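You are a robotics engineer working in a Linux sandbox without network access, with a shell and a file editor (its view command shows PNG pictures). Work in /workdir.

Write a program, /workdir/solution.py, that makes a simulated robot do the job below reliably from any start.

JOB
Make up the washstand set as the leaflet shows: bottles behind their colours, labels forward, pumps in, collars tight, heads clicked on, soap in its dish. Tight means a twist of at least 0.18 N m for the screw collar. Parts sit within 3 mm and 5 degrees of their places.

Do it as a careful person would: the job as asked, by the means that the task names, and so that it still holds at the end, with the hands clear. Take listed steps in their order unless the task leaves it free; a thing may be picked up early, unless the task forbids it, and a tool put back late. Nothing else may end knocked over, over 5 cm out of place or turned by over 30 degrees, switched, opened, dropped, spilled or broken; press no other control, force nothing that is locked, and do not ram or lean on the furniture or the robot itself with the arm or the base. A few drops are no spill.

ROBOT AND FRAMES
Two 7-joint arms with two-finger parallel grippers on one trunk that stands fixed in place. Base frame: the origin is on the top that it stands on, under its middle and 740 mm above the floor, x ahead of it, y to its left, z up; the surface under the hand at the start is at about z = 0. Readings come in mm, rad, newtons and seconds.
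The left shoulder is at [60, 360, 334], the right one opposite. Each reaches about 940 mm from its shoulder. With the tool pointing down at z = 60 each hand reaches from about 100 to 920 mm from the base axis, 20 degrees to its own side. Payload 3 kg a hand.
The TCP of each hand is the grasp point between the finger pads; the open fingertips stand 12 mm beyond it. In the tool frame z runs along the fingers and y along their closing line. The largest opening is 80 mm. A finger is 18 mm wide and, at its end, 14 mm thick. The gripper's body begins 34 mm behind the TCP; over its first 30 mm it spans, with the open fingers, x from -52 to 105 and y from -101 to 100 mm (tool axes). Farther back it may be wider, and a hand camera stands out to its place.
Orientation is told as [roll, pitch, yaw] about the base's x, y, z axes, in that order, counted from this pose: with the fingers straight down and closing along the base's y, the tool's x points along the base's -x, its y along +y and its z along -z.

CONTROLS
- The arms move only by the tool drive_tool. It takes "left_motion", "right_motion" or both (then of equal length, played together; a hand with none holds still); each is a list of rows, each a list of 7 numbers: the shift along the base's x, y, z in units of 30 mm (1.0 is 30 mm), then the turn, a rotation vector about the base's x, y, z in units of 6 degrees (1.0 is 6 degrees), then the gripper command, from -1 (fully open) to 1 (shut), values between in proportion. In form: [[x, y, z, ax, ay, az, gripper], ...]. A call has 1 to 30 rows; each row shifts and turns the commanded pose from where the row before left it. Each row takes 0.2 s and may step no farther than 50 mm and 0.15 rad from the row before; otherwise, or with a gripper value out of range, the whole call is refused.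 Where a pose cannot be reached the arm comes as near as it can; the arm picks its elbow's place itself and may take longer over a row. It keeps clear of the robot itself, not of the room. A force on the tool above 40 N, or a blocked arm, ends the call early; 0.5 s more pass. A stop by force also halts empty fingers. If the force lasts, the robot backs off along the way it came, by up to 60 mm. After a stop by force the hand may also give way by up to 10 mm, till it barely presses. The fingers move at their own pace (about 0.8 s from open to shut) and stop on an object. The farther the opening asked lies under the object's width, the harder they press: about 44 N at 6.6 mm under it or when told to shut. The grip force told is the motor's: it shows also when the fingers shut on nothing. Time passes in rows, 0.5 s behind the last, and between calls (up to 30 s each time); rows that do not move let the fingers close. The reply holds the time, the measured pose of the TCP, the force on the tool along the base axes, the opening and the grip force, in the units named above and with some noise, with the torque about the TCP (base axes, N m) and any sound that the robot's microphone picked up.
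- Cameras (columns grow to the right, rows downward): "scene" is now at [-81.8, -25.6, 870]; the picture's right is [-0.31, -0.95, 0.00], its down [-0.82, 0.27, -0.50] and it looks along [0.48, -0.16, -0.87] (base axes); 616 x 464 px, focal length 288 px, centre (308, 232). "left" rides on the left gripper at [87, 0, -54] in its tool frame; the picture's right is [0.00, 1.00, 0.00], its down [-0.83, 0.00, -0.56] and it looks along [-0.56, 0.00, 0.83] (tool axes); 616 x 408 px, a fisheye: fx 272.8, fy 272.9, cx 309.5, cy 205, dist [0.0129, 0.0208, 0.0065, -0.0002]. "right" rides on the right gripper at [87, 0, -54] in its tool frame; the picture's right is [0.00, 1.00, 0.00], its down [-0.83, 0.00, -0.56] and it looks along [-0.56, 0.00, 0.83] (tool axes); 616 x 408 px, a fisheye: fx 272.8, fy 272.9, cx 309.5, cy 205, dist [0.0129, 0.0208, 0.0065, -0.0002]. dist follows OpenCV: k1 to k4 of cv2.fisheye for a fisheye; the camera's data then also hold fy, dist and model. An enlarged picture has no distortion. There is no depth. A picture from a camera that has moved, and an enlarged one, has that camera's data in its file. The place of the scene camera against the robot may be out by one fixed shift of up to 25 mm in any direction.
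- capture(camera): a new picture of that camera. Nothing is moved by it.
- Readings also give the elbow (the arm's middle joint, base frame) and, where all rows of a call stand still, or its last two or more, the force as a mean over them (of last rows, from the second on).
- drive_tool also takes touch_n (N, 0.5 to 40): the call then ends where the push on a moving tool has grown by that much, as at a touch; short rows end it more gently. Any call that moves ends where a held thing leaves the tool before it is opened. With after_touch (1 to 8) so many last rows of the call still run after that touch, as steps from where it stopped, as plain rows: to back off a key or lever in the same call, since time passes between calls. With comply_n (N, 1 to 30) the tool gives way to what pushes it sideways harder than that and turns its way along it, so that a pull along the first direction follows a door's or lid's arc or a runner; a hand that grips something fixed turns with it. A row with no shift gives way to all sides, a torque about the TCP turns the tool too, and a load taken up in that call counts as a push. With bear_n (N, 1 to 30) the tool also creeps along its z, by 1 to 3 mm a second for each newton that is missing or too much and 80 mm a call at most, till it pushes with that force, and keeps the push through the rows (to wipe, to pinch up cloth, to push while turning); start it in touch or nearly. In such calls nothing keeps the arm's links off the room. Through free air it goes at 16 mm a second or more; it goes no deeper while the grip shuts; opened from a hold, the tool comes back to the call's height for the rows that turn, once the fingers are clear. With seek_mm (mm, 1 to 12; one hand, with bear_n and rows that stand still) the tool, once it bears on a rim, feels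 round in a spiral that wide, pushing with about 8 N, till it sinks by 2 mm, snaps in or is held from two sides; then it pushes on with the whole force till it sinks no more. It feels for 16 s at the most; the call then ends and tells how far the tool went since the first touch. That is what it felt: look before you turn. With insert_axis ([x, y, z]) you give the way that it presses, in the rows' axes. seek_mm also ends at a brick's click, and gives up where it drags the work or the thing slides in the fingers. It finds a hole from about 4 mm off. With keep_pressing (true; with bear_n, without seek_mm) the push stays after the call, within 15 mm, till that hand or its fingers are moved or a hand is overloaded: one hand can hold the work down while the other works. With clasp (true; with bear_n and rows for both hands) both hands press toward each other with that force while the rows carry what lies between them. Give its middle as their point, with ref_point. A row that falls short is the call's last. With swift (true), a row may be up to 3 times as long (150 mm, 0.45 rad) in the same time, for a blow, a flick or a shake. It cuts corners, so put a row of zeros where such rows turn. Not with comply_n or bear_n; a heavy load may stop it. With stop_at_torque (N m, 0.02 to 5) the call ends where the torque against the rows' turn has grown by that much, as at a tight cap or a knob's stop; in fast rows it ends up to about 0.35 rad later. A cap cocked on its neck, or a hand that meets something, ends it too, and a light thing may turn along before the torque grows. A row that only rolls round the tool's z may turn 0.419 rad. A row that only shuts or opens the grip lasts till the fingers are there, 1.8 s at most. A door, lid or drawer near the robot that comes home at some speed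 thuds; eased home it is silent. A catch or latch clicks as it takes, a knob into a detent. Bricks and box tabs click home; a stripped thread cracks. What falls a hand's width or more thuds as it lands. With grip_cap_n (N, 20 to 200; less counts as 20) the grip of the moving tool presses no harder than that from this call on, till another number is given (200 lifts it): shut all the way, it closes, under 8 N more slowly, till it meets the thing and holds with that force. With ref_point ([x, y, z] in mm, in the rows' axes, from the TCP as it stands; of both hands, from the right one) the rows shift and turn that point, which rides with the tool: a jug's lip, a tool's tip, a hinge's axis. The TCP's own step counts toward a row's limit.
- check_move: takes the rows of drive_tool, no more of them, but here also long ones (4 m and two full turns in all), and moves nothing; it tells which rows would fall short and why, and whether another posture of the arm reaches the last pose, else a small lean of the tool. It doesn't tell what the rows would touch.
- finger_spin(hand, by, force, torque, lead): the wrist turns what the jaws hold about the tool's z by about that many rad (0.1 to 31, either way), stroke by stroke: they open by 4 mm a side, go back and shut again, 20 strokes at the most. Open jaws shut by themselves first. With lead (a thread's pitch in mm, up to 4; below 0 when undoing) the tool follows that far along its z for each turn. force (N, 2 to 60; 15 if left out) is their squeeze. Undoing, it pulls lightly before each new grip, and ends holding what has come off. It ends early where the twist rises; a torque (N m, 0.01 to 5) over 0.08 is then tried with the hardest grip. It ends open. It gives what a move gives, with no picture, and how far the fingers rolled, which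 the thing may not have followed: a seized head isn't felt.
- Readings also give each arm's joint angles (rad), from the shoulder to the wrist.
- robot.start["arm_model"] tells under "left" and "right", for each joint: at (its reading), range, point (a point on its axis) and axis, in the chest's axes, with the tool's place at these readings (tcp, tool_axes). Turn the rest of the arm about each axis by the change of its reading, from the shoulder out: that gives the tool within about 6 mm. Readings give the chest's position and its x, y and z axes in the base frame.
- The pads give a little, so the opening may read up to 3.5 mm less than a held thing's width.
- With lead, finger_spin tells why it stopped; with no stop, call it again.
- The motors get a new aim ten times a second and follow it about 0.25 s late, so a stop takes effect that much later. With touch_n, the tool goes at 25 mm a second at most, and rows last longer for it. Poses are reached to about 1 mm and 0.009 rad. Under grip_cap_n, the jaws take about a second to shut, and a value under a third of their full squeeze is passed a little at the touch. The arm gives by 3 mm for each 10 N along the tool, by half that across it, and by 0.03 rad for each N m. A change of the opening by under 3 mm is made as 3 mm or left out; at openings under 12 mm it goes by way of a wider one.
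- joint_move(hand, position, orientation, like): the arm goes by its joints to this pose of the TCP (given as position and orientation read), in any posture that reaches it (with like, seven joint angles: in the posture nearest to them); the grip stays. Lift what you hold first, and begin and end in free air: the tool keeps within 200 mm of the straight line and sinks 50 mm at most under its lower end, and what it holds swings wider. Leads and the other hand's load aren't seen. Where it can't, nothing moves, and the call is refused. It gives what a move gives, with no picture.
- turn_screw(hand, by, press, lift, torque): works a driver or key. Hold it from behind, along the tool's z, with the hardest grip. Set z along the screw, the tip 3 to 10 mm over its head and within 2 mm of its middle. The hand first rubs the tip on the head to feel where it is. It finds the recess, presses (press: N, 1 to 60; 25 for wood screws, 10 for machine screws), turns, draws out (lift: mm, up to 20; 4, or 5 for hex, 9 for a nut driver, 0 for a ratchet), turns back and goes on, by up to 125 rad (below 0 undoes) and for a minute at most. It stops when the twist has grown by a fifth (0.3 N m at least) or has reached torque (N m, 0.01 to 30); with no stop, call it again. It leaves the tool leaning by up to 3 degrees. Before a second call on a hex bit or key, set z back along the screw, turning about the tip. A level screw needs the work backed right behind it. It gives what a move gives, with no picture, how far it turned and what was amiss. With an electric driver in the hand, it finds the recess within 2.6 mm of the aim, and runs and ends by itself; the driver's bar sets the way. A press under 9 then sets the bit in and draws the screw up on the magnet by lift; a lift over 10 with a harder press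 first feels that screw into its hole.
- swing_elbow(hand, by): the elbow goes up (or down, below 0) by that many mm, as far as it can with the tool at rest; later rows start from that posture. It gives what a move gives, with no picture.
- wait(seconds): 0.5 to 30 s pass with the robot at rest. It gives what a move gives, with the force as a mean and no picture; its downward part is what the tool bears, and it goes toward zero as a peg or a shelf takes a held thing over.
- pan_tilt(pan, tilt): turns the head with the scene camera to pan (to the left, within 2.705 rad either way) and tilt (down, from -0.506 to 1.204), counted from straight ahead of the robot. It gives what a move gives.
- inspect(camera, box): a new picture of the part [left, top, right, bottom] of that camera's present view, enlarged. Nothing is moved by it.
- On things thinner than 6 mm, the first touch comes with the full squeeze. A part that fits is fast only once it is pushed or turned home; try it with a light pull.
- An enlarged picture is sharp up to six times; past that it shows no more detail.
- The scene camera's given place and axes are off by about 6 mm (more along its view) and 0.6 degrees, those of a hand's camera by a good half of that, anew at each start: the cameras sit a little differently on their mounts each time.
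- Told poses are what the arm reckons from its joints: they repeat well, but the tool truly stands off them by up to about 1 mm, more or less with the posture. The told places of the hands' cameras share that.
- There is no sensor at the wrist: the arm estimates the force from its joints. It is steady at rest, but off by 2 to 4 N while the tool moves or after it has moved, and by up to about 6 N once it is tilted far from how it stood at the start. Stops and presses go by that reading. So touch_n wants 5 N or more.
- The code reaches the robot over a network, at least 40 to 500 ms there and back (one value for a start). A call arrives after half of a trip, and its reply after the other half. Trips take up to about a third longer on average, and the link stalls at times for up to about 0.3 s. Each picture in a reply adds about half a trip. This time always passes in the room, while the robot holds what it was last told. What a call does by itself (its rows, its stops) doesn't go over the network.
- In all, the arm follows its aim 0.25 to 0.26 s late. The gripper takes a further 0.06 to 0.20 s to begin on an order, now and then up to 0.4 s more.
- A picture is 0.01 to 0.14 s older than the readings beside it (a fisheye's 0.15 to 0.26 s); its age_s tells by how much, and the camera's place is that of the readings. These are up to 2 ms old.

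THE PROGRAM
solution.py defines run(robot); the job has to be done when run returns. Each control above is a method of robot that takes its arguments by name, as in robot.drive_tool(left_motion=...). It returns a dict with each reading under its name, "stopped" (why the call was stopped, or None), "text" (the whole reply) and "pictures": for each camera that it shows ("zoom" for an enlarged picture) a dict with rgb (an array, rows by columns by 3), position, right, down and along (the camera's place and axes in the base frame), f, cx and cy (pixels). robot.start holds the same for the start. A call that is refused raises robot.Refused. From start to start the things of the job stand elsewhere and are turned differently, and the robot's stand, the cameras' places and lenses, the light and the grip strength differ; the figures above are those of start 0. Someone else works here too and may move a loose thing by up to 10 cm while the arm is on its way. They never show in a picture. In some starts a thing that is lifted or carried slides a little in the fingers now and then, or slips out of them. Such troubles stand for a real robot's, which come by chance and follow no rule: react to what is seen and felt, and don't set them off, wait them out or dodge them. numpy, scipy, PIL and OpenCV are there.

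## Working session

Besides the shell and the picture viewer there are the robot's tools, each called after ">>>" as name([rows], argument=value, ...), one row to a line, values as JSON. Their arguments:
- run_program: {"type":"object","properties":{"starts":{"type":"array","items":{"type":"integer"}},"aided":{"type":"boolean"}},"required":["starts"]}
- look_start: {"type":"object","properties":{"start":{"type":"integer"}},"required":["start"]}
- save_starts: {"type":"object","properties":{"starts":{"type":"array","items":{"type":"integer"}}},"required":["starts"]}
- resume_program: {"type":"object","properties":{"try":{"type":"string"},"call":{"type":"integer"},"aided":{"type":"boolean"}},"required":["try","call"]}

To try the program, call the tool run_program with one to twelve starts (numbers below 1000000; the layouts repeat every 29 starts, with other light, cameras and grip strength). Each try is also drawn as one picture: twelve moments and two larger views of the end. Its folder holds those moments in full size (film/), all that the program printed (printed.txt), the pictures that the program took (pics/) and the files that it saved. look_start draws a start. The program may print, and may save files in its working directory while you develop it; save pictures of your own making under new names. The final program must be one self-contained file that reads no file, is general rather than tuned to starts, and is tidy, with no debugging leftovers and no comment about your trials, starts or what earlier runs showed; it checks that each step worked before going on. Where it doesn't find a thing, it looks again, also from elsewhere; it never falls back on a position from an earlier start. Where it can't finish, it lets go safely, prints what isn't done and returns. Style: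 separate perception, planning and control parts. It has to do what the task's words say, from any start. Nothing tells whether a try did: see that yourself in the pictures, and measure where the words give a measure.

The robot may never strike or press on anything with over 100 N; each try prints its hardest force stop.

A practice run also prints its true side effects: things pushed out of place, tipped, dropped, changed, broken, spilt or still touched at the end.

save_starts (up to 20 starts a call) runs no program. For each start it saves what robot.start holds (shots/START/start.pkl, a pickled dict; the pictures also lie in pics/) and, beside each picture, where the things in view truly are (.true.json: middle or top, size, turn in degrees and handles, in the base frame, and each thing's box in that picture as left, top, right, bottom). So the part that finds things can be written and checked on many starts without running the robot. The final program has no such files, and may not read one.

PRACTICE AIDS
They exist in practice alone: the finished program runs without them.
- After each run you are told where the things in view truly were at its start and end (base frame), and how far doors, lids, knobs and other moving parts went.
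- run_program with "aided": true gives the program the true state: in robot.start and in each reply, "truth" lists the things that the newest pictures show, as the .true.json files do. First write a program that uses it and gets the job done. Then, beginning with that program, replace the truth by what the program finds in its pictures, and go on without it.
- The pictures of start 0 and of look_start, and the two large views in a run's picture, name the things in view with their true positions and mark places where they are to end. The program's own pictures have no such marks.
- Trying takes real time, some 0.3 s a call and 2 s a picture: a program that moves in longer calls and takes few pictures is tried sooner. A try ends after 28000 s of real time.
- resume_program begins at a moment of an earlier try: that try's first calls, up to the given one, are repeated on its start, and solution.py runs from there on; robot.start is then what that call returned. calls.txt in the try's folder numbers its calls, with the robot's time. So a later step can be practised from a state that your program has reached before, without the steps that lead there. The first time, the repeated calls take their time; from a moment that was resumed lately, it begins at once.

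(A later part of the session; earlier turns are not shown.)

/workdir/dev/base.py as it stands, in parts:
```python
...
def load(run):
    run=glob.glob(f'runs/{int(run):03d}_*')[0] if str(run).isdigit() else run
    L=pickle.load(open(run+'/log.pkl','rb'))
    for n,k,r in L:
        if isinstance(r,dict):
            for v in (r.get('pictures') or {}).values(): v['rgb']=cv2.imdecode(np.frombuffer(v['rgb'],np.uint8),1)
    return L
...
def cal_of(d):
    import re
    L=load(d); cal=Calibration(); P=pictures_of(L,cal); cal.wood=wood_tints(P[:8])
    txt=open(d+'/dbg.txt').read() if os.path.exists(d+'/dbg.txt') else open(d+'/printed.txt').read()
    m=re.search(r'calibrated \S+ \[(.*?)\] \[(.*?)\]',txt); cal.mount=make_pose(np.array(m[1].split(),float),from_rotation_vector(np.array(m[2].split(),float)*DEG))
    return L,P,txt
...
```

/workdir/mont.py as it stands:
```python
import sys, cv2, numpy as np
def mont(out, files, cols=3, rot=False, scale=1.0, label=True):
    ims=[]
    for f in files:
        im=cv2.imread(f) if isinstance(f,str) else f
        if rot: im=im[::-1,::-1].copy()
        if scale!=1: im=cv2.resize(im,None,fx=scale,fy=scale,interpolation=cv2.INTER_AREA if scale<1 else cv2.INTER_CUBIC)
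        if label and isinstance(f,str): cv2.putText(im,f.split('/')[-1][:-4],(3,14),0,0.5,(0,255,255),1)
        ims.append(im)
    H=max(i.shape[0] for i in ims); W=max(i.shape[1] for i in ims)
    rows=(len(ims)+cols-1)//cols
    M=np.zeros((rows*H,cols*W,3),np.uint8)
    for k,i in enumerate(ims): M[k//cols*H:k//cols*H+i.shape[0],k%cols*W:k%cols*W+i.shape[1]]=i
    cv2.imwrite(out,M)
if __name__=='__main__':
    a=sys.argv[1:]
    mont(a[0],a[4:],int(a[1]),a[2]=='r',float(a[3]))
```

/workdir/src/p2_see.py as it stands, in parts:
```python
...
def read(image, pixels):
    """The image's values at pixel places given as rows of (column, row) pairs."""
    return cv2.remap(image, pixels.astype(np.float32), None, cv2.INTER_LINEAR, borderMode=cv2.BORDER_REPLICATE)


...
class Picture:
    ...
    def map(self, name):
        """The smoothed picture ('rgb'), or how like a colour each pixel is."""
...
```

```bash
cd /workdir; cat src/p2_see.py
```

```text
# ======================================================================================
# Perception
# ======================================================================================

CAMERA_IN_TOOL = make_pose((86.4, 0, -53.9), [[0, -0.8267, -0.5626], [1, 0, 0], [0, -0.5626, 0.8267]])
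COARSE = (14, 10, 7, 5, 3.5)     # how far an outline looks for its edges, step by step
FINE = (2.5, 1.6, 1.0, 0.7, 0.7)


def ramp(values, low, high):
    return np.clip((values - low) / (high - low), 0, 1)


# How like a colour a pixel is, from its red/green, blue/green and brightness against the wood's.
COLOURS = {
    'yellow': lambda r, b, v: ramp(-b - r, 0.4, 0.8) * ramp(r, -0.6, -0.4) * ramp(v, -1.3, -0.9),
    'green': lambda r, b, v: ramp(-r - 0.5 * b, 0.35, 0.65) * ramp(r, -0.35, -0.55) * ramp(b, 0.5, 0.3),
    'purple': lambda r, b, v: ramp(b, 0.55, 0.85) * ramp(r, -0.3, -0.15),
    'pink': lambda r, b, v: (ramp(r + 0.55 * b, 0.0, 0.1) * ramp(r, 0.45, 0.3) * ramp(b, 0.06, 0.18)
                             * ramp(b, 0.75, 0.6) * ramp(v, -0.8, -0.5)),
    'black': lambda r, b, v: ramp(v - 0.9 * np.clip(b, -0.3, 0.45), -0.8, -1.3) * ramp(b, 0.9, 0.7)
                             * ramp(r, -0.7, -0.5),
    'pale': lambda r, b, v: (ramp(b - r, 0.25, 0.5) * ramp(b, 0.8, 0.65) * ramp(r, -0.55, -0.42)
                             * ramp(r, -0.04, -0.12) * ramp(v, -1.0, -0.6)),
    'wood': lambda r, b, v: (ramp(b - r, 0.5, 0.3) * ramp(b, -0.65, -0.45) * ramp(abs(r + 0.4 * b), 0.22, 0.12)
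                             * ramp(v, -1.5, -1.1)),
    'black or grey': lambda r, b, v: np.maximum(COLOURS['black'](r, b, v), COLOURS['pale'](r, b, v)),
    'warm pale': lambda r, b, v: (ramp(b - r, 0.12, 0.36) * ramp(b, 0.8, 0.65) * ramp(r, -0.55, -0.42)
                                  * ramp(r, 0.0, -0.07) * ramp(v, -1.0, -0.6)),
    'warm pink': lambda r, b, v: np.maximum(COLOURS['pink'](r, b, v), ramp(r + 0.55 * b, 0.13, 0.24)
                                            * ramp(r, 0.65, 0.52) * ramp(b, 0.5, 0.35) * ramp(v, -1.5, -1.1)),
}
# A sheen turns black parts grey, and light from the table warms the sides of the light ones.
SHADES = {'black': ('black', 'black or grey'), 'pale': ('pale', 'warm pale'), 'pink': ('warm pink',)}


def tints(rgb):
    logs = np.log(cv2.GaussianBlur(rgb.astype(np.float32), (0, 0), 0.7) + 6)
    return np.dstack([logs[..., 0] - logs[..., 1], logs[..., 2] - logs[..., 1], logs.max(2)])


def read(image, pixels):
    """The image's values at pixel places given as rows of (column, row) pairs."""
    return cv2.remap(image, pixels.astype(np.float32), None, cv2.INTER_LINEAR, borderMode=cv2.BORDER_REPLICATE)


def to_pixels(lens, local):
    """Projects points that are given in the camera's axes."""
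    x, y, z = np.moveaxis(local, -1, 0)
    if lens.get('model') == 'fisheye':
        across = np.hypot(x, y) + 1e-9
        angle = np.minimum(np.arctan2(across, z), 1.5)
        gain = angle * np.polyval(np.r_[lens['dist'][::-1], 1], angle ** 2) / across
    else:
        gain = 1 / np.maximum(z, 1.0)
    return np.stack([lens['cx'] - 0.5 + lens['f'] * gain * x,
                     lens['cy'] - 0.5 + lens.get('fy', lens['f']) * gain * y], -1)


def crosses(start, ways, boxes):
    """Which of the lines from a start, each as long as its way, meet any of the boxes."""
    low, high = ((boxes[:, side, None] - start) / ways for side in (0, 1))
    enter, leave = np.minimum(low, high).max(2), np.maximum(low, high).min(2)
    return ((enter < leave) & (enter < 1) & (leave > 0)).any(0)


def blocked(eye, points, blockers):
    """Which of the points lie behind or inside any of the (pose, boxes) pairs, seen from the eye."""
    hidden = np.zeros(len(points), bool)
    for pose, boxes in blockers:
        back, boxes = inverse(pose), np.array(boxes)
        start = place(back, eye)
        ways = place(back, points) - start
        ways[abs(ways) < 1e-9] = 1e-9
        near = crosses(start, ways, np.array([[boxes[:, 0].min(0), boxes[:, 1].max(0)]]))
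        hidden[near] |= crosses(start, ways[near], boxes)
    return hidden


@dataclass
class Calibration:
    """What is learnt about the hand camera at the start."""
    mount: np.ndarray = field(default_factory=lambda: np.eye(4))   # its true pose against the told one
    wood: np.ndarray = None                                        # the table's tints


class Picture:
    """A picture of the hand camera, with the hand as it stood."""

    def __init__(self, data, calibration, hand):
        self.rgb, self.calibration, self.hand = data['rgb'], calibration, hand
        self.lens = {key: value for key, value in data.items() if key != 'rgb'}
        left, _, right = np.linalg.svd(np.stack([data['right'], data['down'], data['along']], 1))
        self.told = make_pose(data['position'], left @ right)
        self.maps = {}

    @property
    def camera(self):
        return self.told @ self.calibration.mount

    @property
    def eye(self):
        return self.camera[:3, 3]

    def project(self, points):
        camera = self.camera
        return to_pixels(self.lens, (points - camera[:3, 3]) @ camera[:3, :3])

    def shows(self, points, blockers=()):
        pixels = self.project(points)
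        inside = ((pixels > 4) & (pixels < np.array(self.rgb.shape[1::-1]) - 5)).all(1)
        inside &= unit(points - self.eye) @ self.camera[:3, 2] > 0.5
        inside[inside] = ~blocked(self.eye, points[inside], [self.hand, *blockers])
        return inside

    def map(self, name):
        """The smoothed picture ('rgb'), or how like a colour each pixel is."""
        if name not in self.maps:
            if name == 'rgb':
                self.maps[name] = cv2.GaussianBlur(self.rgb.astype(np.float32), (0, 0), 0.8)
            else:
                against_wood = np.moveaxis(tints(self.rgb) - self.calibration.wood, 2, 0)
                self.maps[name] = COLOURS[name](*against_wood).astype(np.float32)
        return self.maps[name]

    def likeness(self, colour, points):
        return read(self.map(colour), self.project(points)[None])[0]


def spread_along(edges, lengths, step):
    """Evenly spaced points on the edges, and the edge that each lies on."""
    ends = np.cumsum(lengths)
    marks = np.arange(step / 2, ends[-1], step)
    index = np.searchsorted(ends, marks)
    share = ((ends[index] - marks) / lengths[index])[:, None]
    return edges[index, 0] * share + edges[index, 1] * (1 - share), index


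def outline(picture, shape, pose, count=180):
    """Points of the shape's outline and creases: places, outward normals in the picture, which are outline."""
    pieces = [place(pose, piece) for piece in shape.pieces]
    mask = np.zeros(picture.rgb.shape[:2], np.uint8)
    edges = []
    for piece in pieces:
        pixels = np.clip(picture.project(piece), -1e4, 1e4).astype(np.float32)
        hull = cv2.convexHull(pixels, clockwise=False, returnPoints=False)[:, 0]
        cv2.fillConvexPoly(mask, np.round(pixels[hull] * 16).astype(np.int32), 1, shift=4)
        edges.append(loop(piece[hull]))
    outer_count = sum(map(len, edges))
    edges = np.vstack(edges + [place(pose, shape.creases)])
    along = np.diff(picture.project(edges), axis=1)[:, 0]
    lengths = np.linalg.norm(along, axis=1)
    shares = lengths + 0.5 * lengths.mean()      # so that tight bends, with their short edges, get their due
    points, index = spread_along(edges, shares, shares.sum() / count)
    normals, outer = unit(along[index])[:, ::-1] * (1, -1), index < outer_count
    covered = read(mask, (picture.project(points) + 2.5 * normals)[None])[0] > 0
    body = pose, [extent + [[0.4], [-0.4]] for extent in shape.boxes]
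    keep = ~np.where(outer, covered, blocked(picture.eye, points, [body]))
    return points[keep], normals[keep], outer[keep]


def slid_onto(picture, shape, colour, pose, reach):
    """Slides a pose on the level to where its outline best bounds the colour. Tells how well, and that pose."""
    points, normals, outer = outline(picture, shape, pose, 80)
    points, normals = points[outer], normals[outer]
    shifts = sheet((-reach, -reach, 0), np.array((2 * reach, 0, 0)), np.array((0, 2 * reach, 0)), (3, 3))
    pixels = picture.project(points + shifts[:, None])
    gap = 2.8 * picture.lens['f'] / np.linalg.norm(place(pose, shape.middle) - picture.eye) * normals
    contrasts = np.mean([read(picture.map(shade), pixels - gap) - read(picture.map(shade), pixels + gap)
                         for shade in SHADES.get(colour, [colour])], (0, 2))
    return contrasts.max(), shifted(pose, shifts[contrasts.argmax()])


@dataclass
class Edges:
    """Edges found next to a shape's outline in one picture."""
    points: np.ndarray       # on the shape
    slopes: np.ndarray       # mm that the outline moves outward for a mm that a point moves
    offsets: np.ndarray      # mm from the outline out to the edge
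    strengths: np.ndarray
    contrasts: np.ndarray    # the thing's colour inside the outline less that outside; nan at creases
    pixel: float             # mm for a pixel
    total: int               # outline points, the hidden ones too


def find_edges(picture, shape, colour, pose, reach, blockers):
    points, normals, outer = outline(picture, shape, pose)
    total = len(points)
    shown = picture.shows(points, blockers)
    if shown.sum() < 8:
        return None
    points, normals, outer = points[shown], normals[shown], outer[shown]
    pixels = picture.project(points)
    slopes = np.stack([((picture.project(points + 0.1 * axis) - pixels) * normals).sum(1) / 0.1
                       for axis in np.eye(3)], 1)
    scales = np.linalg.norm(slopes, axis=1)
    steps = np.maximum(reach * scales, 2.5) / 10
    line = pixels[:, None] + normals[:, None] * (steps[:, None] * np.arange(-15, 16))[..., None]

    shades = [picture.map(shade) for shade in SHADES.get(colour, [colour])]
    rgb = read(picture.map('rgb'), line)
    change = np.linalg.norm(rgb[:, 6:27] - rgb[:, 4:25], axis=2) / np.minimum(2 * steps, 2.5)[:, None]
    sums = np.cumsum([read(shade, line) for shade in shades], 2)
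    fall = (sums[..., 4:25] - sums[..., 0:21] - sums[..., 9:30] + sums[..., 5:26]).max(0) / 4
    belief = np.where(outer[:, None], 0.08 + np.maximum(fall, 0), 0.5)
    softened = change / (change + 0.25 * rgb[:, 5:26].mean(2) + 8)
    best = (softened * belief * np.exp(-0.5 * (np.arange(-10, 11) / 8) ** 2))[:, 1:-1].argmax(1) + 1
    rows = np.arange(len(points))
    for _ in range(3):
        best = np.clip(best + change[rows[:, None], best[:, None] + (-1, 0, 1)].argmax(1) - 1, 1, 19)
    before, peak, after = (change[rows, best + side] for side in (-1, 0, 1))
    between = np.clip(0.5 * (after - before) / np.maximum(2 * peak - before - after, 1e-6), -1, 1)
    strengths = ramp(softened[rows, best], 0.04, 0.2) * ramp(belief[rows, best], -0.1, 0.4)

    gap = np.maximum(1.2 * scales, 2)[:, None] * normals
    contrasts = np.max([np.subtract(*read(shade, np.stack([pixels - gap, pixels + gap]))) for shade in shades], 0)
    return Edges(points, slopes / scales[:, None], (best + between - 10) * steps / scales, strengths,
                 np.where(outer, contrasts, np.nan), 1 / np.median(scales), total)


@dataclass
class Fit:
    pose: np.ndarray
    seen: float = 0.0        # share of the outline that is in view
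    contrast: float = 0.0    # how much the thing's colour ends at the outline
    sharp: float = 0.0       # share of the outline in view with an edge right on it

    @property
    def score(self):
        return (self.contrast + self.sharp) / 2 * min(1.0, self.seen / 0.25)


def fit_pose(pictures, shape, colour, pose, slack, blockers=(), reaches=COARSE + FINE,
             axes=np.eye(3), pivot=None, mount_slack=None):
    """Moves the shape from a first pose till its outline lies on the pictures' edges.

    slack tells how far the pose may be out, along and about the given axes through the pivot (a point
    of the shape, its middle if left out). With mount_slack the camera's mount is corrected in the same go.
    """
    first, calibration, pivot = pose, pictures[0].calibration, shape.middle if pivot is None else pivot
    firmness = 1 / np.r_[slack, np.full(6, 1e-6) if mount_slack is None else mount_slack] ** 2
    found = []
    for reach in reaches:
        centre = place(pose, pivot)
        found = [(picture, find_edges(picture, shape, colour, pose, reach, blockers)) for picture in pictures]
        found = [(picture, edges) for picture, edges in found if edges]
        if not found:
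            return Fit(pose)
        rates = np.vstack([np.hstack([
            edges.slopes @ axes, np.cross(edges.points - centre, edges.slopes) @ axes,
            -edges.slopes @ picture.camera[:3, :3],
            -np.cross(edges.points - picture.eye, edges.slopes) @ picture.camera[:3, :3]])
            for picture, edges in found])
        offsets = np.concatenate([edges.offsets for _, edges in found])
        noise = np.concatenate([np.full(len(edges.points), max(0.15, 0.6 * edges.pixel, reach / 5))
                                for _, edges in found])
        trust = np.concatenate([edges.strengths * 30 / edges.total for _, edges in found]) / noise ** 2
        drift = np.r_[(centre - place(first, pivot)) @ axes,
                      rotation_vector(pose[:3, :3] @ first[:3, :3].T) @ axes,
                      calibration.mount[:3, 3], rotation_vector(calibration.mount[:3, :3])]
        drift[6:] *= mount_slack is not None
        step = np.zeros(12)
        for width in (4, 2, 1.5, 1.5):
            weights = trust / (1 + ((offsets - rates @ step) / (width * noise)) ** 2) ** 2
            step = np.linalg.solve((rates.T * weights) @ rates + np.diag(firmness),
                                   rates.T @ (weights * offsets) - firmness * drift)
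        move = make_pose(centre + axes @ step[:3], from_rotation_vector(axes @ step[3:6]))
        pose = move @ shifted(pose, -centre)
        if mount_slack is not None:
            calibration.mount = calibration.mount @ make_pose(step[6:9], from_rotation_vector(step[9:]))
    sharp = np.concatenate([(abs(e.offsets) < max(0.45, 1.2 * e.pixel)) & (e.strengths > 0.15) for _, e in found])
    contrasts = np.concatenate([edges.contrasts for _, edges in found])
    contrasts = contrasts[~np.isnan(contrasts)] if shape.pieces else sharp
    seen = max(len(edges.points) / edges.total for _, edges in found)
    return Fit(pose, seen, contrasts.mean() if len(contrasts) else 0.0, sharp.mean())
```

```bash
cd /workdir; cat dev/base.py; cat dev/truth.py | head -120; cat runs/027_start13/dbg.txt | cut -c1-220 | grep -v stroke | sed -n 1,200p | tail -75
```

```text
import sys,pickle,json,glob,os,time; sys.path.insert(0,'.')
for f in sorted(glob.glob('src/p*.py'),key=lambda f:f.split('/')[1].split('_')[0]): exec(compile(open(f).read(),f,'exec'))
from mont import mont
np.set_printoptions(precision=2,suppress=True,linewidth=200)
def layout(s):
    T={}
    for c in ('scene','left','right'):
        j=json.load(open(f'shots/{s}/pics/000_{c}.true.json')); j=j if isinstance(j,list) else j.get('things',j)
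        for t in j: T[(t['name'],tuple(t['centre']))]=t
    return list(T.values())
def true_pose(t):
    n=t['name']; x,y,z=t['centre']; a=t['yaw']*DEG
    if 'pump head' in n: return flat_pose(x-11.5*np.sin(a),y+11.5*np.cos(a),z-12,a)
    if 'insert' in n: return flat_pose(x,y,z+35.5,a)
    return flat_pose(x,y,t['foot_top_z'][0],a)
def true_things(ts):
    out=[]
    for t in ts:
        n=t['name']; T=true_pose(t)
        if 'caddy' in n: out.append(Thing('caddy',CADDY,T,'pale'))
        elif 'bottle' in n: out.append(Thing(n.split()[0]+' bottle',BOTTLE,T,n.split()[0],BOTTLES))
        elif 'insert' in n: out.append(Thing('pump',INSERT,T,'pale',INSERTS))
        elif 'collar' in n: out.append(Thing('collar',COLLAR,T,'black',COLLARS))
        elif 'pump head' in n: out.append(Thing('head',HEAD,T,'black',HEADS))
        elif 'soap' in n: out.append(Thing('soap',SOAP,T,'pink',SOAPS))
        elif 'leaflet' in n: out+=[Thing('leaflet',LEAFLET,T),Thing('wall',WALL,T)]
    ins=[t for t in out if t.kind is INSERTS]
    if len(ins)==3: out.append(Thing('stand',STAND,flat_pose(*np.mean([t.pose[:2,3] for t in ins],0),0,yaw_of(ins[0].pose))))
    return out+[Thing('mast',MAST,np.eye(4)),Thing('arm foot',ARM_FOOT,flat_pose(*SHOULDER[:2])),Thing('arm foot',ARM_FOOT,flat_pose(*LEFT_SHOULDER[:2]))]
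def dbg(*a): print(*a)
def load(run):
    run=glob.glob(f'runs/{int(run):03d}_*')[0] if str(run).isdigit() else run
    L=pickle.load(open(run+'/log.pkl','rb'))
    for n,k,r in L:
        if isinstance(r,dict):
            for v in (r.get('pictures') or {}).values(): v['rgb']=cv2.imdecode(np.frombuffer(v['rgb'],np.uint8),1)
    return L
def pictures_of(L,cal):
    st={}; out=[]
    for i,(n,k,r) in enumerate(L):
        if not isinstance(r,dict): continue
        st.update(r)
        if n in('capture','inspect'):
            p=Picture(list(r['pictures'].values())[0],cal,(told_pose(st,'right'),hand_screens(st['right_grip_width']))); p.truth=r.get('truth'); p.call=i; p.st=dict(st); out.append(p)
    return out
def overlay(p,shape,pose,col=(0,0,255),im=None,blockers=()):
    im=p.rgb[...,::-1].copy() if im is None else im
    pts,_,_=outline(p,shape,pose,400); pts=pts[p.shows(pts,blockers)]
    for u,v in p.project(pts): cv2.circle(im,(int(round(u)),int(round(v))),0,col,-1)
    return im
def cal_of(d):
    import re
    L=load(d); cal=Calibration(); P=pictures_of(L,cal); cal.wood=wood_tints(P[:8])
    txt=open(d+'/dbg.txt').read() if os.path.exists(d+'/dbg.txt') else open(d+'/printed.txt').read()
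    m=re.search(r'calibrated \S+ \[(.*?)\] \[(.*?)\]',txt); cal.mount=make_pose(np.array(m[1].split(),float),from_rotation_vector(np.array(m[2].split(),float)*DEG))
    return L,P,txt
def calls_of(txt,word):
    import re
    return [int(x) for x in re.findall(r'\[(\d+)\] '+word,txt)]
def nearest_truth(p,key,point=None):
    point=p.hand[0][:3,3] if point is None else point
    return min([t for t in p.truth if key in t['name']],key=lambda t:np.linalg.norm(np.array(t['centre'])-point))
def true_of(part,pose,truth):
    key={'pump':'insert','head':'pump head'}.get(part.name,part.name.replace(' bottle',' pump bottle'))
    ts=[t for t in truth or [] if key in t['name']]; m=place(pose,part.shape.middle)
    return min(ts,key=lambda t:np.linalg.norm(np.array(t['centre'])-m)) if ts else None
def vs_truth(part,pose):
    t=true_of(part,pose,_REC.truth)
    if not t: return ''
    m=place(pose,{'pump':(0,0,-35.5),'head':(0,-11.5,12),'collar':(0,0,9.2)}.get(part.name,part.shape.middle))
    y='' if part.kind and not part.kind.look_alike else f" yaw {wrap(np.degrees(yaw_of(pose))-t['yaw'],180 if part.name in('soap','stand') else 360):.1f}"
    return f"|err {(m-t['centre']).round(1)}{y} tilt {tilt_of(pose)/DEG:.1f}/{t['tilt']}"
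def dbg_scene(w):
    seen={}
    for n,k,r in _REC.log:
        if isinstance(r,dict):
            for t in r.get('truth') or []: seen[t['name'],tuple(t['centre'])]=t
    if not seen: return
    old,_REC.truth=_REC.truth,list(seen.values())
    dbg('scene:','; '.join(t.name+vs_truth(t,t.pose)[4:].split(' tilt')[0] for t in w.scene.things if t.name not in('mast','arm foot','wall','left hand')),w.colours); _REC.truth=old
def near_truth(key,xy):
    ts=[t for t in _REC.truth or [] if key in t['name']]
    return min(ts,key=lambda t:np.linalg.norm(np.array(t['centre'][:2])-xy)) if ts else {'yaw':np.nan,'centre':[np.nan]*3,'foot_top_z':[np.nan]*2,'tilt':0}
def dbg_stroke(arm,tight,total,turned,through,want):
    if total>6.2*np.pi or not through:
        t=near_truth('collar',tight[:2,3]); dbg('stroke',round(total/DEG),round(turned/DEG),'' if through else 'STOP','Tz',arm.reading['right_torque'][2],'dz',round(arm.tool[2,3]-want[2,3],1),'true yaw',t['yaw'],t['foot_top_z'][0])
def dbg_push(arm,start,deep):
    h=near_truth('pump head',start[:2,3]); snap='snap' in arm.reading['text']
    if snap or arm.reading['stopped'] or globals().get('LOUD') or start[2,3]-deep[2,3]>23: dbg('PUSH','SNAP' if snap else '-','cmd',(deep-start)[:3,3],'moved',(arm.tool-start)[:3,3],'F',arm.reading['right_force'],'head z',h['centre'][2],'tilt',h['tilt'],'lean',round(np.degrees(np.arccos(-start[2,2]))))
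[244] take collar score 0.98 sharp 0.99 seen 1.0 moved 1.5 |err [-0.2  1.   0.1] tilt 0.0/0
[248] width 31.2 32 18.3
[254] held collar score 0.79 sharp 1.0 seen 0.74 slip [ 0.37  1.34 -0.07] 0.3 |err [-1.3  0.4  0.5] tilt 0.4/0
[254] host pump score 0.81 sharp 0.98 seen 0.98 moved [ 0.05  0.71 -0.07] |err [-1.2  0.6  0.1] tilt 0.6/0
[257] touch at 6.9
[260] check collar score 0.58 sharp 0.59 seen 0.82 shift [-0.42  0.57  2.69] tilt 2.9 spin 0.0 |err [-2.   1.5 -1. ] tilt 2.9/15
[369] check collar score 0.78 sharp 0.94 seen 0.74 shift [-2.51 -1.14  0.2 ] tilt 2.1 spin 0.0 |err [-1.   0.3  0.4] tilt 2.1/0
[369] == collar cost 7.5 lean 10 t 683.7  
[373] take collar score 0.89 sharp 0.93 seen 1.0 moved 2.0 |err [-0.7  1.2  0.2] tilt 0.0/0
[377] width 30.7 32 18.8
[383] held collar score 0.86 sharp 0.99 seen 0.74 slip [ 0.59  0.64 -0.39] 0.3 |err [-0.9 -0.3  0.3] tilt 0.3/0
[383] host pump score 1.0 sharp 1.0 seen 1.0 moved [ 0.55 -0.46 -0.04] |err [-0.7  0.2  0.4] tilt 0.5/0
[387] touch at -1.4
[390] check collar score 0.87 sharp 0.87 seen 0.64 shift [-0.54 -0.23 -0.79] tilt 0.8 spin 0.0 |err [-1.2  0.1  0.8] tilt 0.8/0
[446] check collar score 0.77 sharp 0.86 seen 0.63 shift [-0.8  -0.26  0.18] tilt 0.5 spin 0.0 |err [-1.3  0.1  0.4] tilt 0.5/0
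[446] == collar cost 13.0 lean 41 t 854.8  
[455] take collar score 0.92 sharp 0.91 seen 1.0 moved 0.3 |err [-1.2  0.3  0.4] tilt 0.0/0
[459] width 31.2 32 17.7
[470] held collar score 0.98 sharp 0.98 seen 0.82 slip [ 0.7  -2.01 -1.14] 5.7 |err [-0.8  0.8 -0.5] tilt 5.5/0
[470] host pump score 1.0 sharp 1.0 seen 1.0 moved [-0.01  0.93  0.13] |err [-1.9 -0.   0.7] tilt 0.2/0
[472] held collar score 0.97 sharp 0.96 seen 0.83 slip [-0.23  0.02 -0.12] 0.6 |err [-0.6  0.6 -0.3] tilt 0.3/6
[472] host pump score 0.9 sharp 0.94 seen 1.0 moved [ 0.14 -0.4   0.23] |err [-1.8 -0.4  1. ] tilt 0.2/0
[475] touch at 6.7
[478] check collar score 0.95 sharp 0.97 seen 0.92 shift [-4.43 -1.97  3.08] tilt 1.6 spin 0.0 |err [-3.1 -0.3  0.3] tilt 1.6/14
[478] TROUBLE the collar does not sit well in its place
[496] caddy again 0.91 1.0
[496] scene: leaflet [  1.2  -0.3 -18. ] yaw 0.0; caddy [-1.6 -0.7  0.2] yaw 0.3; stand [-1.7  0.4  0. ] yaw 0.4; pump [-0.2 -0.4  0.1]; pump [0.2 0.6 1. ]; pump [0.3 0.2 0.4]; yellow bottle [-0.2  0.1 -0.3] yaw 1.5; gre
[496] == collar cost 4.9 lean 10 t 929.5  
[499] take collar score 0.86 sharp 0.95 seen 0.79 moved 45.1 |err [-0.7  0.2  0.5] tilt 13.6/14
[499] TROUBLE the collar is not where it was
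[516] caddy again 0.95 1.1
[521] spot black 0.48 [ 620. -728.   17.] [array([ 632., -720.,   17.])] head 0.26 0.34 1.0 0
[526] spot black 0.18 [48. -8. 17.] [] collar 0.3 0.43 0.21 89
[526] scene: leaflet [  1.2  -0.3 -18. ] yaw 0.0; caddy [-1.6 -0.7  0.2] yaw 0.3; stand [-1.7  0.4  0. ] yaw 0.4; pump [-0.2 -0.4  0.1]; pump [0.2 0.6 1. ]; pump [0.3 0.2 0.4]; yellow bottle [-0.2  0.1 -0.3] yaw 1.5; gre
[526] TROUBLE the collar was not found
[540] caddy again 0.9 2.3
[543] spot black 0.41 [ 620. -732.   17.] [array([ 616., -736.,   17.])] head 0.33 0.42 1.0 94
[548] spot black 0.24 [ 52. -12.  17.] [] head 0.42 0.39 0.31 0
[548] scene: leaflet [  1.2  -0.3 -18. ] yaw 0.0; caddy [-1.6 -0.7  0.2] yaw 0.3; stand [-1.7  0.4  0. ] yaw 0.4; pump [-0.2 -0.4  0.1]; pump [0.2 0.6 1. ]; pump [0.3 0.2 0.4]; yellow bottle [-0.2  0.1 -0.3] yaw 1.5; gre
[548] TROUBLE the collar was not found
[566] caddy again 0.94 1.0
[571] spot black 0.43 [ 636. -716.   17.] [array([ 636., -720.,   17.])] collar 0.29 0.46 1.0 101
[576] spot black 0.25 [ 48. -12.  17.] [] collar 0.4 0.54 0.21 89
[576] scene: leaflet [  1.2  -0.3 -18. ] yaw 0.0; caddy [-1.6 -0.7  0.2] yaw 0.3; stand [-1.7  0.4  0. ] yaw 0.4; pump [-0.2 -0.4  0.1]; pump [0.2 0.6 1. ]; pump [0.3 0.2 0.4]; yellow bottle [-0.2  0.1 -0.3] yaw 1.5; gre
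[576] TROUBLE the collar was not found
[592] caddy again 0.93 1.1
[597] spot black 0.48 [ 620. -728.   17.] [array([ 632., -720.,   17.])] head 0.26 0.34 1.0 0
[602] spot black 0.18 [48. -8. 17.] [] collar 0.49 0.45 0.25 89
[602] scene: leaflet [  1.2  -0.3 -18. ] yaw 0.0; caddy [-1.6 -0.7  0.2] yaw 0.3; stand [-1.7  0.4  0. ] yaw 0.4; pump [-0.2 -0.4  0.1]; pump [0.2 0.6 1. ]; pump [0.3 0.2 0.4]; yellow bottle [-0.2  0.1 -0.3] yaw 1.5; gre
[602] TROUBLE the collar was not found
[616] caddy again 0.87 1.5
[619] spot black 0.42 [ 624. -728.   17.] [array([ 628., -724.,   17.])] head 0.24 0.29 1.0 0
[624] spot black 0.21 [ 52. -12.  17.] [] head 0.46 0.45 0.29 0
[624] scene: leaflet [  1.2  -0.3 -18. ] yaw 0.0; caddy [-1.6 -0.7  0.2] yaw 0.3; stand [-1.7  0.4  0. ] yaw 0.4; pump [-0.2 -0.4  0.1]; pump [0.2 0.6 1. ]; pump [0.3 0.2 0.4]; yellow bottle [-0.2  0.1 -0.3] yaw 1.5; gre
[624] TROUBLE the collar was not found
[642] caddy again 0.9 1.1
[647] spot black 0.45 [ 632. -716.   17.] [array([ 636., -720.,   17.])] head 0.26 0.33 1.0 0
[652] spot black 0.21 [ 48. -12.  17.] [] collar 0.42 0.32 0.29 91
[652] scene: leaflet [  1.2  -0.3 -18. ] yaw 0.0; caddy [-1.6 -0.7  0.2] yaw 0.3; stand [-1.7  0.4  0. ] yaw 0.4; pump [-0.2 -0.4  0.1]; pump [0.2 0.6 1. ]; pump [0.3 0.2 0.4]; yellow bottle [-0.2  0.1 -0.3] yaw 1.5; gre
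[652] TROUBLE the collar was not found
[668] caddy again 0.93 1.0
[673] spot black 0.47 [ 628. -724.   17.] [array([ 628., -724.,   17.])] head 0.31 0.38 1.0 94
[678] spot black 0.21 [ 48. -12.  17.] [] collar 0.47 0.42 0.29 91
[678] scene: leaflet [  1.2  -0.3 -18. ] yaw 0.0; caddy [-1.6 -0.7  0.2] yaw 0.3; stand [-1.7  0.4  0. ] yaw 0.4; pump [-0.2 -0.4  0.1]; pump [0.2 0.6 1. ]; pump [0.3 0.2 0.4]; yellow bottle [-0.2  0.1 -0.3] yaw 1.5; gre
[678] TROUBLE the collar was not found
[692] caddy again 0.9 1.3
[695] spot black 0.4 [ 624. -728.   17.] [] head 0.28 0.33 1.0 70
[700] spot black 0.23 [ 52. -12.  17.] [] head 0.52 0.53 0.34 67
[700] scene: leaflet [  1.2  -0.3 -18. ] yaw 0.0; caddy [-1.6 -0.7  0.2] yaw 0.3; stand [-1.7  0.4  0. ] yaw 0.4; pump [-0.2 -0.4  0.1]; pump [0.2 0.6 1. ]; pump [0.3 0.2 0.4]; yellow bottle [-0.2  0.1 -0.3] yaw 1.5; gre
[700] TROUBLE the collar was not found
[718] caddy again 0.91 0.6
[723] spot black 0.43 [ 636. -716.   17.] [array([ 636., -720.,   17.])] head 0.22 0.28 1.0 0
[728] spot black 0.22 [ 48. -12.  17.] [] collar 0.47 0.47 0.24 89
[728] scene: leaflet [  1.2  -0.3 -18. ] yaw 0.0; caddy [-1.6 -0.7  0.2] yaw 0.3; stand [-1.7  0.4  0. ] yaw 0.4; pump [-0.2 -0.4  0.1]; pump [0.2 0.6 1. ]; pump [0.3 0.2 0.4]; yellow bottle [-0.2  0.1 -0.3] yaw 1.5; gre
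[728] TROUBLE the collar was not found
```

```bash
cd /workdir; cat > tmp/b1.py <<'E'
exec(open('dev/base.py').read())
import sys
d=sys.argv[1]; L,P,txt=cal_of(d)
ims=[]
for c in map(int,sys.argv[2:]):
    p=[p for p in P if p.call==c][0]
    im=p.rgb[...,::-1].copy(); im=cv2.resize(im,(480,int(480*im.shape[0]/im.shape[1])))
    cv2.putText(im,str(c),(5,20),0,0.7,(0,0,255),2); ims.append(im)
h=max(i.shape[0] for i in ims); ims=[np.pad(i,((0,h-i.shape[0]),(0,0),(0,0))) for i in ims]
while len(ims)%3: ims.append(0*ims[0])
cv2.imwrite('tmp/v.png',np.vstack([np.hstack(ims[i:i+3]) for i in range(0,len(ims),3)]))
E
python3 tmp/b1.py runs/027_start13 260 472 478 499 369 390; grep -n "TROUBLE\|==" runs/027_start13/dbg.txt | head -14 | cut -c1-150
```

```text
23:[56] == collar cost 31.7 lean 20 t 88.2 DETOUR 
25:[63] TROUBLE the collar is not where it was
30:[83] == collar cost 22.5 lean 0 t 134.1 DETOUR 
36:[110] == yellow bottle cost 8.8 lean 20 t 200.8  
43:[134] == green bottle cost 8.6 lean 20 t 248.2  
50:[155] == purple bottle cost 7.4 lean 0 t 281.2  
60:[178] == pump cost 3.7 lean 20 t 321.3  
67:[199] == pump cost 3.6 lean 10 t 361.4  
74:[218] == pump cost 2.8 lean 10 t 396.6  
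81:[239] == collar cost 8.1 lean 20 t 434.3  
98:[369] == collar cost 7.5 lean 10 t 683.7  
112:[446] == collar cost 13.0 lean 41 t 854.8  
121:[478] TROUBLE the collar does not sit well in its place
124:[496] == collar cost 4.9 lean 10 t 929.5  
```

View /workdir/tmp/v.png

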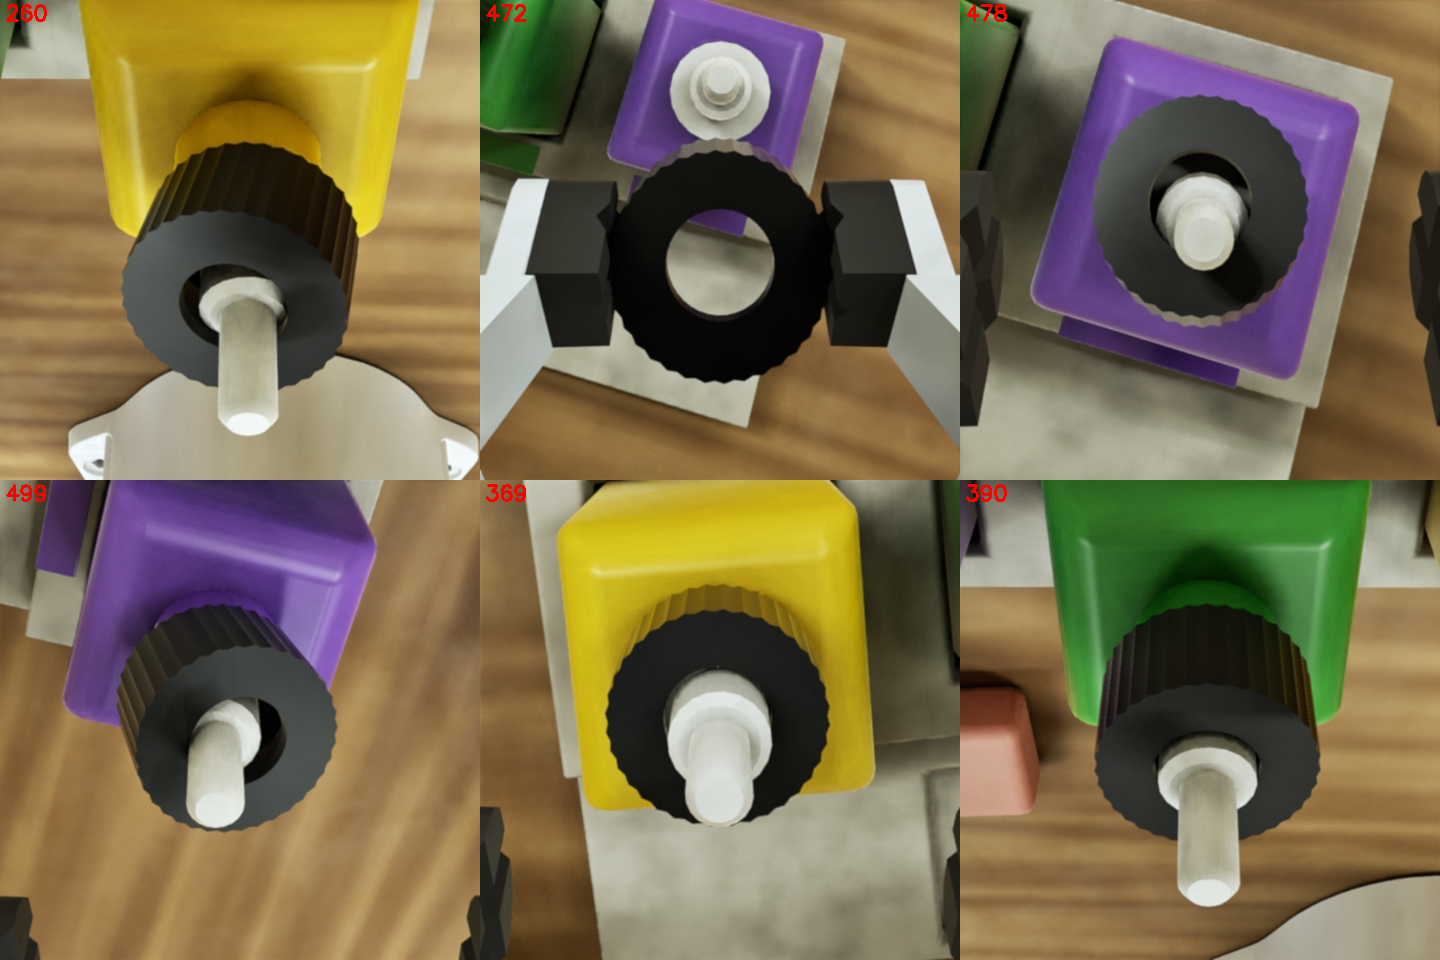

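```bash
cd /workdir; sed -n 1,75p runs/027_start5/dbg.txt | cut -c1-200 | grep -v "^\[.*host\|width" | head -64; ls runs/027_start5 runs/027_start5/film | head -30
```

```text
[17] leaflet 0.87
[17] caddy 0.69
[17] stand 0.88
[26] calibrated 0.9344632768361582 [-4.36  1.51 -2.67] [-0.14 -0.41  0.09]
[28] pumps [0.95, 0.98, 1.0]
[31] spot yellow 0.68 [164. -80.  60.] [array([160., -80.,  60.])] bottle 1.0 1.0 1.0 0
[31] label [nan nan nan nan] None
[33] label [ 0.  0. nan nan] None
[35] label [ 0.  0.  0. nan] 3
[38] spot green 0.7 [ 104. -164.   60.] [array([  96., -160.,   60.])] bottle 0.87 0.96 1.0 0
[38] label [nan nan nan nan] None
[41] label [0.   0.07  nan  nan] None
[45] label [0.   0.07 0.   0.99] 3
[49] spot black 0.13 [48.  0. 17.] [] head 0.23 0.31 0.37 0
[53] spot black 0.12 [ 752. -836.   17.] [] collar 0.37 0.59 1.0 89
[53] scene: leaflet [  1.    1.6 -18. ] yaw 0.3; caddy [-1.2  0.5  0. ] yaw 0.0; stand [-0.2  0.6  0. ] yaw -0.5; pump [ 0.5  0.6 -0.5]; pump [-0.1  0.6 -0.5]; pump [-0.8  0.7 -0.4]; yellow bottle [-0
[53] TROUBLE the purple bottle was not found
[66] caddy again 0.92 1.6
[69] pumps [0.97, 0.99, 0.97]
[72] spot purple 0.71 [272. -92.  60.] [array([268., -96.,  60.])] bottle 0.89 0.95 1.0 0
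[72] label [nan nan nan nan] None
[74] label [ 0.  0. nan nan] None
[76] label [0. 0. 0. 1.] 3
[79] spot pink 0.7 [360. 104.  17.] [array([364., 104.,  17.])] soap 1.0 1.0 1.0 0
[82] spot black 0.63 [ 496. -456.   17.] [array([ 496., -456.,   17.])] collar 0.83 0.97 1.0 0
[84] spot black 0.58 [ 568. -380.   17.] [array([ 572., -380.,   17.])] head 0.9 0.96 1.0 0
[86] spot black 0.56 [ 476. -568.   17.] [array([ 480., -568.,   17.])] collar 0.88 0.96 1.0 0
[88] spot black 0.54 [ 648. -496.   17.] [array([ 652., -500.,   17.])] head 0.95 0.94 1.0 0
[90] spot black 0.53 [ 612. -460.   17.] [array([ 616., -464.,   17.])] head 0.89 0.93 1.0 0
[92] spot black 0.5 [ 372. -484.   17.] [array([ 372., -488.,   17.])] collar 0.84 0.97 1.0 0
[92] scene: leaflet [  1.    1.6 -18. ] yaw 0.3; caddy [-1.2  0.5  0. ] yaw 0.0; stand [-0.3  0.2  0. ] yaw -0.6; yellow bottle [-0.8  0.  -0.1] yaw 0.0; green bottle [-1.5  0.9 -0.6] yaw 0.1; pump [ 
[92] == purple bottle cost 8.2 lean 10 t 194.0  
[99] take purple bottle score 0.84 sharp 0.8 seen 1.0 moved 6.9 |err [-0.3  0.7 -0.4] yaw 1.3 tilt 0.1/0
[108] held purple bottle score 0.88 sharp 0.91 seen 0.95 slip [ -0.23   1.01 -11.75] 0.5 |err [-0.9 -1.1  0.9] yaw -0.6 tilt 0.4/0
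[110] held purple bottle score 0.92 sharp 0.95 seen 0.95 slip [-0.03  1.07 -0.2 ] 0.4 |err [-1.8 -1.4  0.5] yaw -0.2 tilt 0.3/0
[114] touch at 0.2
[117] check purple bottle score 0.99 sharp 1.0 seen 0.83 shift [-0.03  0.68  0.68] tilt 0.2 spin 0.3 |err [-1.2 -0.9  0.4] yaw -0.1 tilt 0.2/0
[117] == green bottle cost 23.2 lean 27 t 238.1 DETOUR 
[121] take green bottle score 0.9 sharp 0.97 seen 1.0 moved 1.0 |err [-1.1  0.9 -0.3] yaw 0.2 tilt 0.1/0
[132] held green bottle score 0.79 sharp 0.95 seen 0.76 slip [-0.48 -3.76 -1.12] 3.0 |err [-1.2 -1.   1.1] yaw -0.3 tilt 3.1/3
[134] aside green bottle [ 472. -136.    0.] 0
[138] == green bottle cost 7.6 lean 10 t 277.1  
[143] take green bottle score 0.97 sharp 0.98 seen 1.0 moved 8.0 |err [-1.8  1.1 -0.3] yaw 0.3 tilt 0.1/0
[153] held green bottle score 0.81 sharp 0.9 seen 0.61 slip [0.21 1.09 1.13] 0.7 |err [-1.9  0.9  2.2] yaw -1.0 tilt 0.6/0
[157] touch at 1.7
[160] check green bottle score 0.94 sharp 0.97 seen 0.82 shift [ 1.55 -0.71  0.44] tilt 0.3 spin 0.3 |err [-1.   0.4  0.2] yaw 0.1 tilt 0.3/0
[160] == yellow bottle cost 8.4 lean 10 t 310.7  
[164] take yellow bottle score 0.98 sharp 0.98 seen 1.0 moved 1.5 |err [-1.2 -0.7  0.4] yaw -0.1 tilt 0.1/0
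[170] joint_move: heard: thud | stopped (right hand): the held thing left the tool; the commanded pose is now the measured one
[170] TROUBLE the arm was stopped: stopped (right hand): the held thing left the tool; the commanded pose is now the measured one
[192] caddy again 0.94 1.9
[196] pumps [0.99, 1.0, 1.0]
[199] spot yellow 0.65 [140. -40.  60.] [array([136., -36.,  60.])] bottle 0.95 0.97 1.0 91
[199] scene: leaflet [  1.    1.6 -18. ] yaw 0.3; caddy [-1.3  0.8  0.3] yaw -0.2; stand [-0.4  0.5  0. ] yaw -0.4; green bottle [-0.   0.4  0.2] yaw 0.1; purple bottle [-1.2 -0.9  0.4] yaw -0.1; soap
[199] TROUBLE a part cannot be gripped where it is
[216] caddy again 0.91 1.3
[220] pumps [0.98, 0.99, 1.0]
[223] spot yellow 0.66 [144. -44.  60.] [array([136., -36.,  60.])] bottle 0.94 0.95 1.0 91
[223] scene: leaflet [  1.    1.6 -18. ] yaw 0.3; caddy [-1.3  0.8  0.3] yaw -0.2; stand [0.9 0.1 0. ] yaw -0.5; green bottle [-0.   0.4  0.2] yaw 0.1; purple bottle [-1.2 -0.9  0.4] yaw -0.1; soap [-
[223] TROUBLE a part cannot be gripped where it is
[238] caddy again 0.95 1.5
[241] pumps [0.97, 0.98, 1.0]
[244] spot yellow 0.59 [152. -40.  60.] [array([140., -36.,  60.])] bottle 0.95 0.93 1.0 92
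[244] scene: leaflet [  1.    1.6 -18. ] yaw 0.3; caddy [-1.3  0.8  0.3] yaw -0.2; stand [0.  0.6 0. ] yaw -0.6; green bottle [-0.   0.4  0.2] yaw 0.1; purple bottle [-1.2 -0.9  0.4] yaw -0.1; soap [-
runs/027_start5:
calls.txt
dbg.txt
film
film.png
log.pkl
pics
printed.txt
solution.py

runs/027_start5/film:
00_0s.png
01_27s.png
02_51s.png
03_84s.png
04_139s.png
05_175s.png
06_223s.png
07_277s.png
08_343s.png
09_423s.png
10_524s.png
11_644s.png
```

```bash
cd /workdir; sed -n 40,58p runs/027_start5/calls.txt | cut -c1-200; cat > tmp/b2.py <<'E'
exec(open('dev/base.py').read())
L=load('runs/027_start5')
st={}
for i,(n,k,r) in enumerate(L[:58]):
    if isinstance(r,dict): st.update(r)
    if i>=38: print(i,n,np.round(st['right_position']),np.round(st['right_joint angles'],2),st['t'], r if not isinstance(r,dict) else r['stopped'])
E
python3 tmp/b2.py
```

```text
40 70.2 s joint_move
41 70.2 s inspect
42 83.7 s joint_move
43 87.3 s joint_move
44 90.7 s joint_move
45 90.8 s inspect
46 122.1 s joint_move
47 126.9 s joint_move
48 128.3 s joint_move
49 128.4 s inspect
50 130.8 s joint_move
51 132.5 s joint_move
52 135.0 s joint_move
53 135.0 s inspect
54 139.0 s joint_move
55 141.3 s joint_move
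56 141.4 s capture
57 142.9 s joint_move
58 143.0 s capture
38 inspect [146. -92. 192.] [ 1.27 -0.19 -0.07  2.66  0.08  1.28  0.12] 64.0 None
39 joint_move [ 141. -115.  227.] [ 0.69 -0.51  0.37  2.8   0.45  1.33 -1.41] 67.4 None
40 joint_move [ 178. -157.  196.] [ 0.14 -0.78  0.77  2.96  0.78  1.34 -2.9 ] 70.2 None
41 inspect [ 178. -157.  196.] [ 0.14 -0.78  0.77  2.96  0.78  1.34 -2.9 ] 70.2 None
42 joint_move [ 178. -158.  370.] [ 1.09 -0.9  -0.25  2.7   0.16  1.58 -2.21] 83.7 None
43 joint_move [  36. -122.  312.] [ 1.37 -0.94  0.26  2.85  0.2   1.4  -0.12] 87.3 None
44 joint_move [ -45. -159.  236.] [ 1.56 -1.06  0.88  2.99  0.37  1.25  1.85] 90.7 None
45 inspect [ -45. -159.  236.] [ 1.56 -1.06  0.88  2.99  0.37  1.25  1.85] 90.7 None
46 joint_move [ -46. -160.  369.] [ 1.57 -1.13  0.59  2.73  0.11  1.58  1.81] 122.1 None
47 joint_move [107. -34. 370.] [ 1.57 -0.78 -0.19  2.68  0.03  1.17 -1.2 ] 126.9 None
48 joint_move [107. -34. 219.] [ 1.58 -0.55 -0.25  2.94  0.07  0.68 -1.3 ] 128.3 None
49 inspect [107. -34. 219.] [ 1.58 -0.55 -0.25  2.94  0.07  0.68 -1.3 ] 128.3 None
50 joint_move [426. -48. 240.] [ 1.02 -0.14 -0.33  2.54  0.03  0.56 -1.69] 130.8 None
51 joint_move [ 689. -333.  233.] [ 0.5   0.26 -0.45  2.15 -0.02  0.42 -2.06] 132.5 None
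52 joint_move [ 704. -753.  208.] [-0.08  0.65 -0.52  1.76 -0.14  0.29 -2.39] 135.0 None
53 inspect [ 704. -753.  208.] [-0.08  0.65 -0.52  1.76 -0.14  0.29 -2.39] 135.0 None
54 joint_move [ 414. -843.  277.] [-0.66  0.19 -0.26  1.99 -0.07  0.92 -1.19] 139.0 None
55 joint_move [ 181. -730.  370.] [-1.2  -0.27 -0.05  2.22 -0.01  1.56  0.02] 141.3 None
56 capture [ 181. -730.  370.] [-1.2  -0.27 -0.05  2.22 -0.01  1.56  0.02] 141.3 None
57 joint_move [ 311. -658.  371.] [-0.85 -0.58 -0.02  2.56 -0.01  1.06  0.01] 142.9 None
```

```bash
cd /workdir; python3 tmp/b1.py runs/027_start5 45 199 223; cp tmp/v.png tmp/v1.png; python3 - <<'E'
import cv2,numpy as np
a=cv2.imread('/workdir/tmp/v1.png'); b=cv2.imread('/workdir/runs/027_start5/film/11_644s.png'); print(b.shape)
b=cv2.resize(b,(int(b.shape[1]*600/b.shape[0]),600))
W=max(a.shape[1],b.shape[1]); cv2.imwrite('/workdir/tmp/v.png',np.vstack([np.pad(a,((0,0),(0,W-a.shape[1]),(0,0))),np.pad(b,((0,0),(0,W-b.shape[1]),(0,0)))]))
E
```

```text
(400, 640, 3)
```

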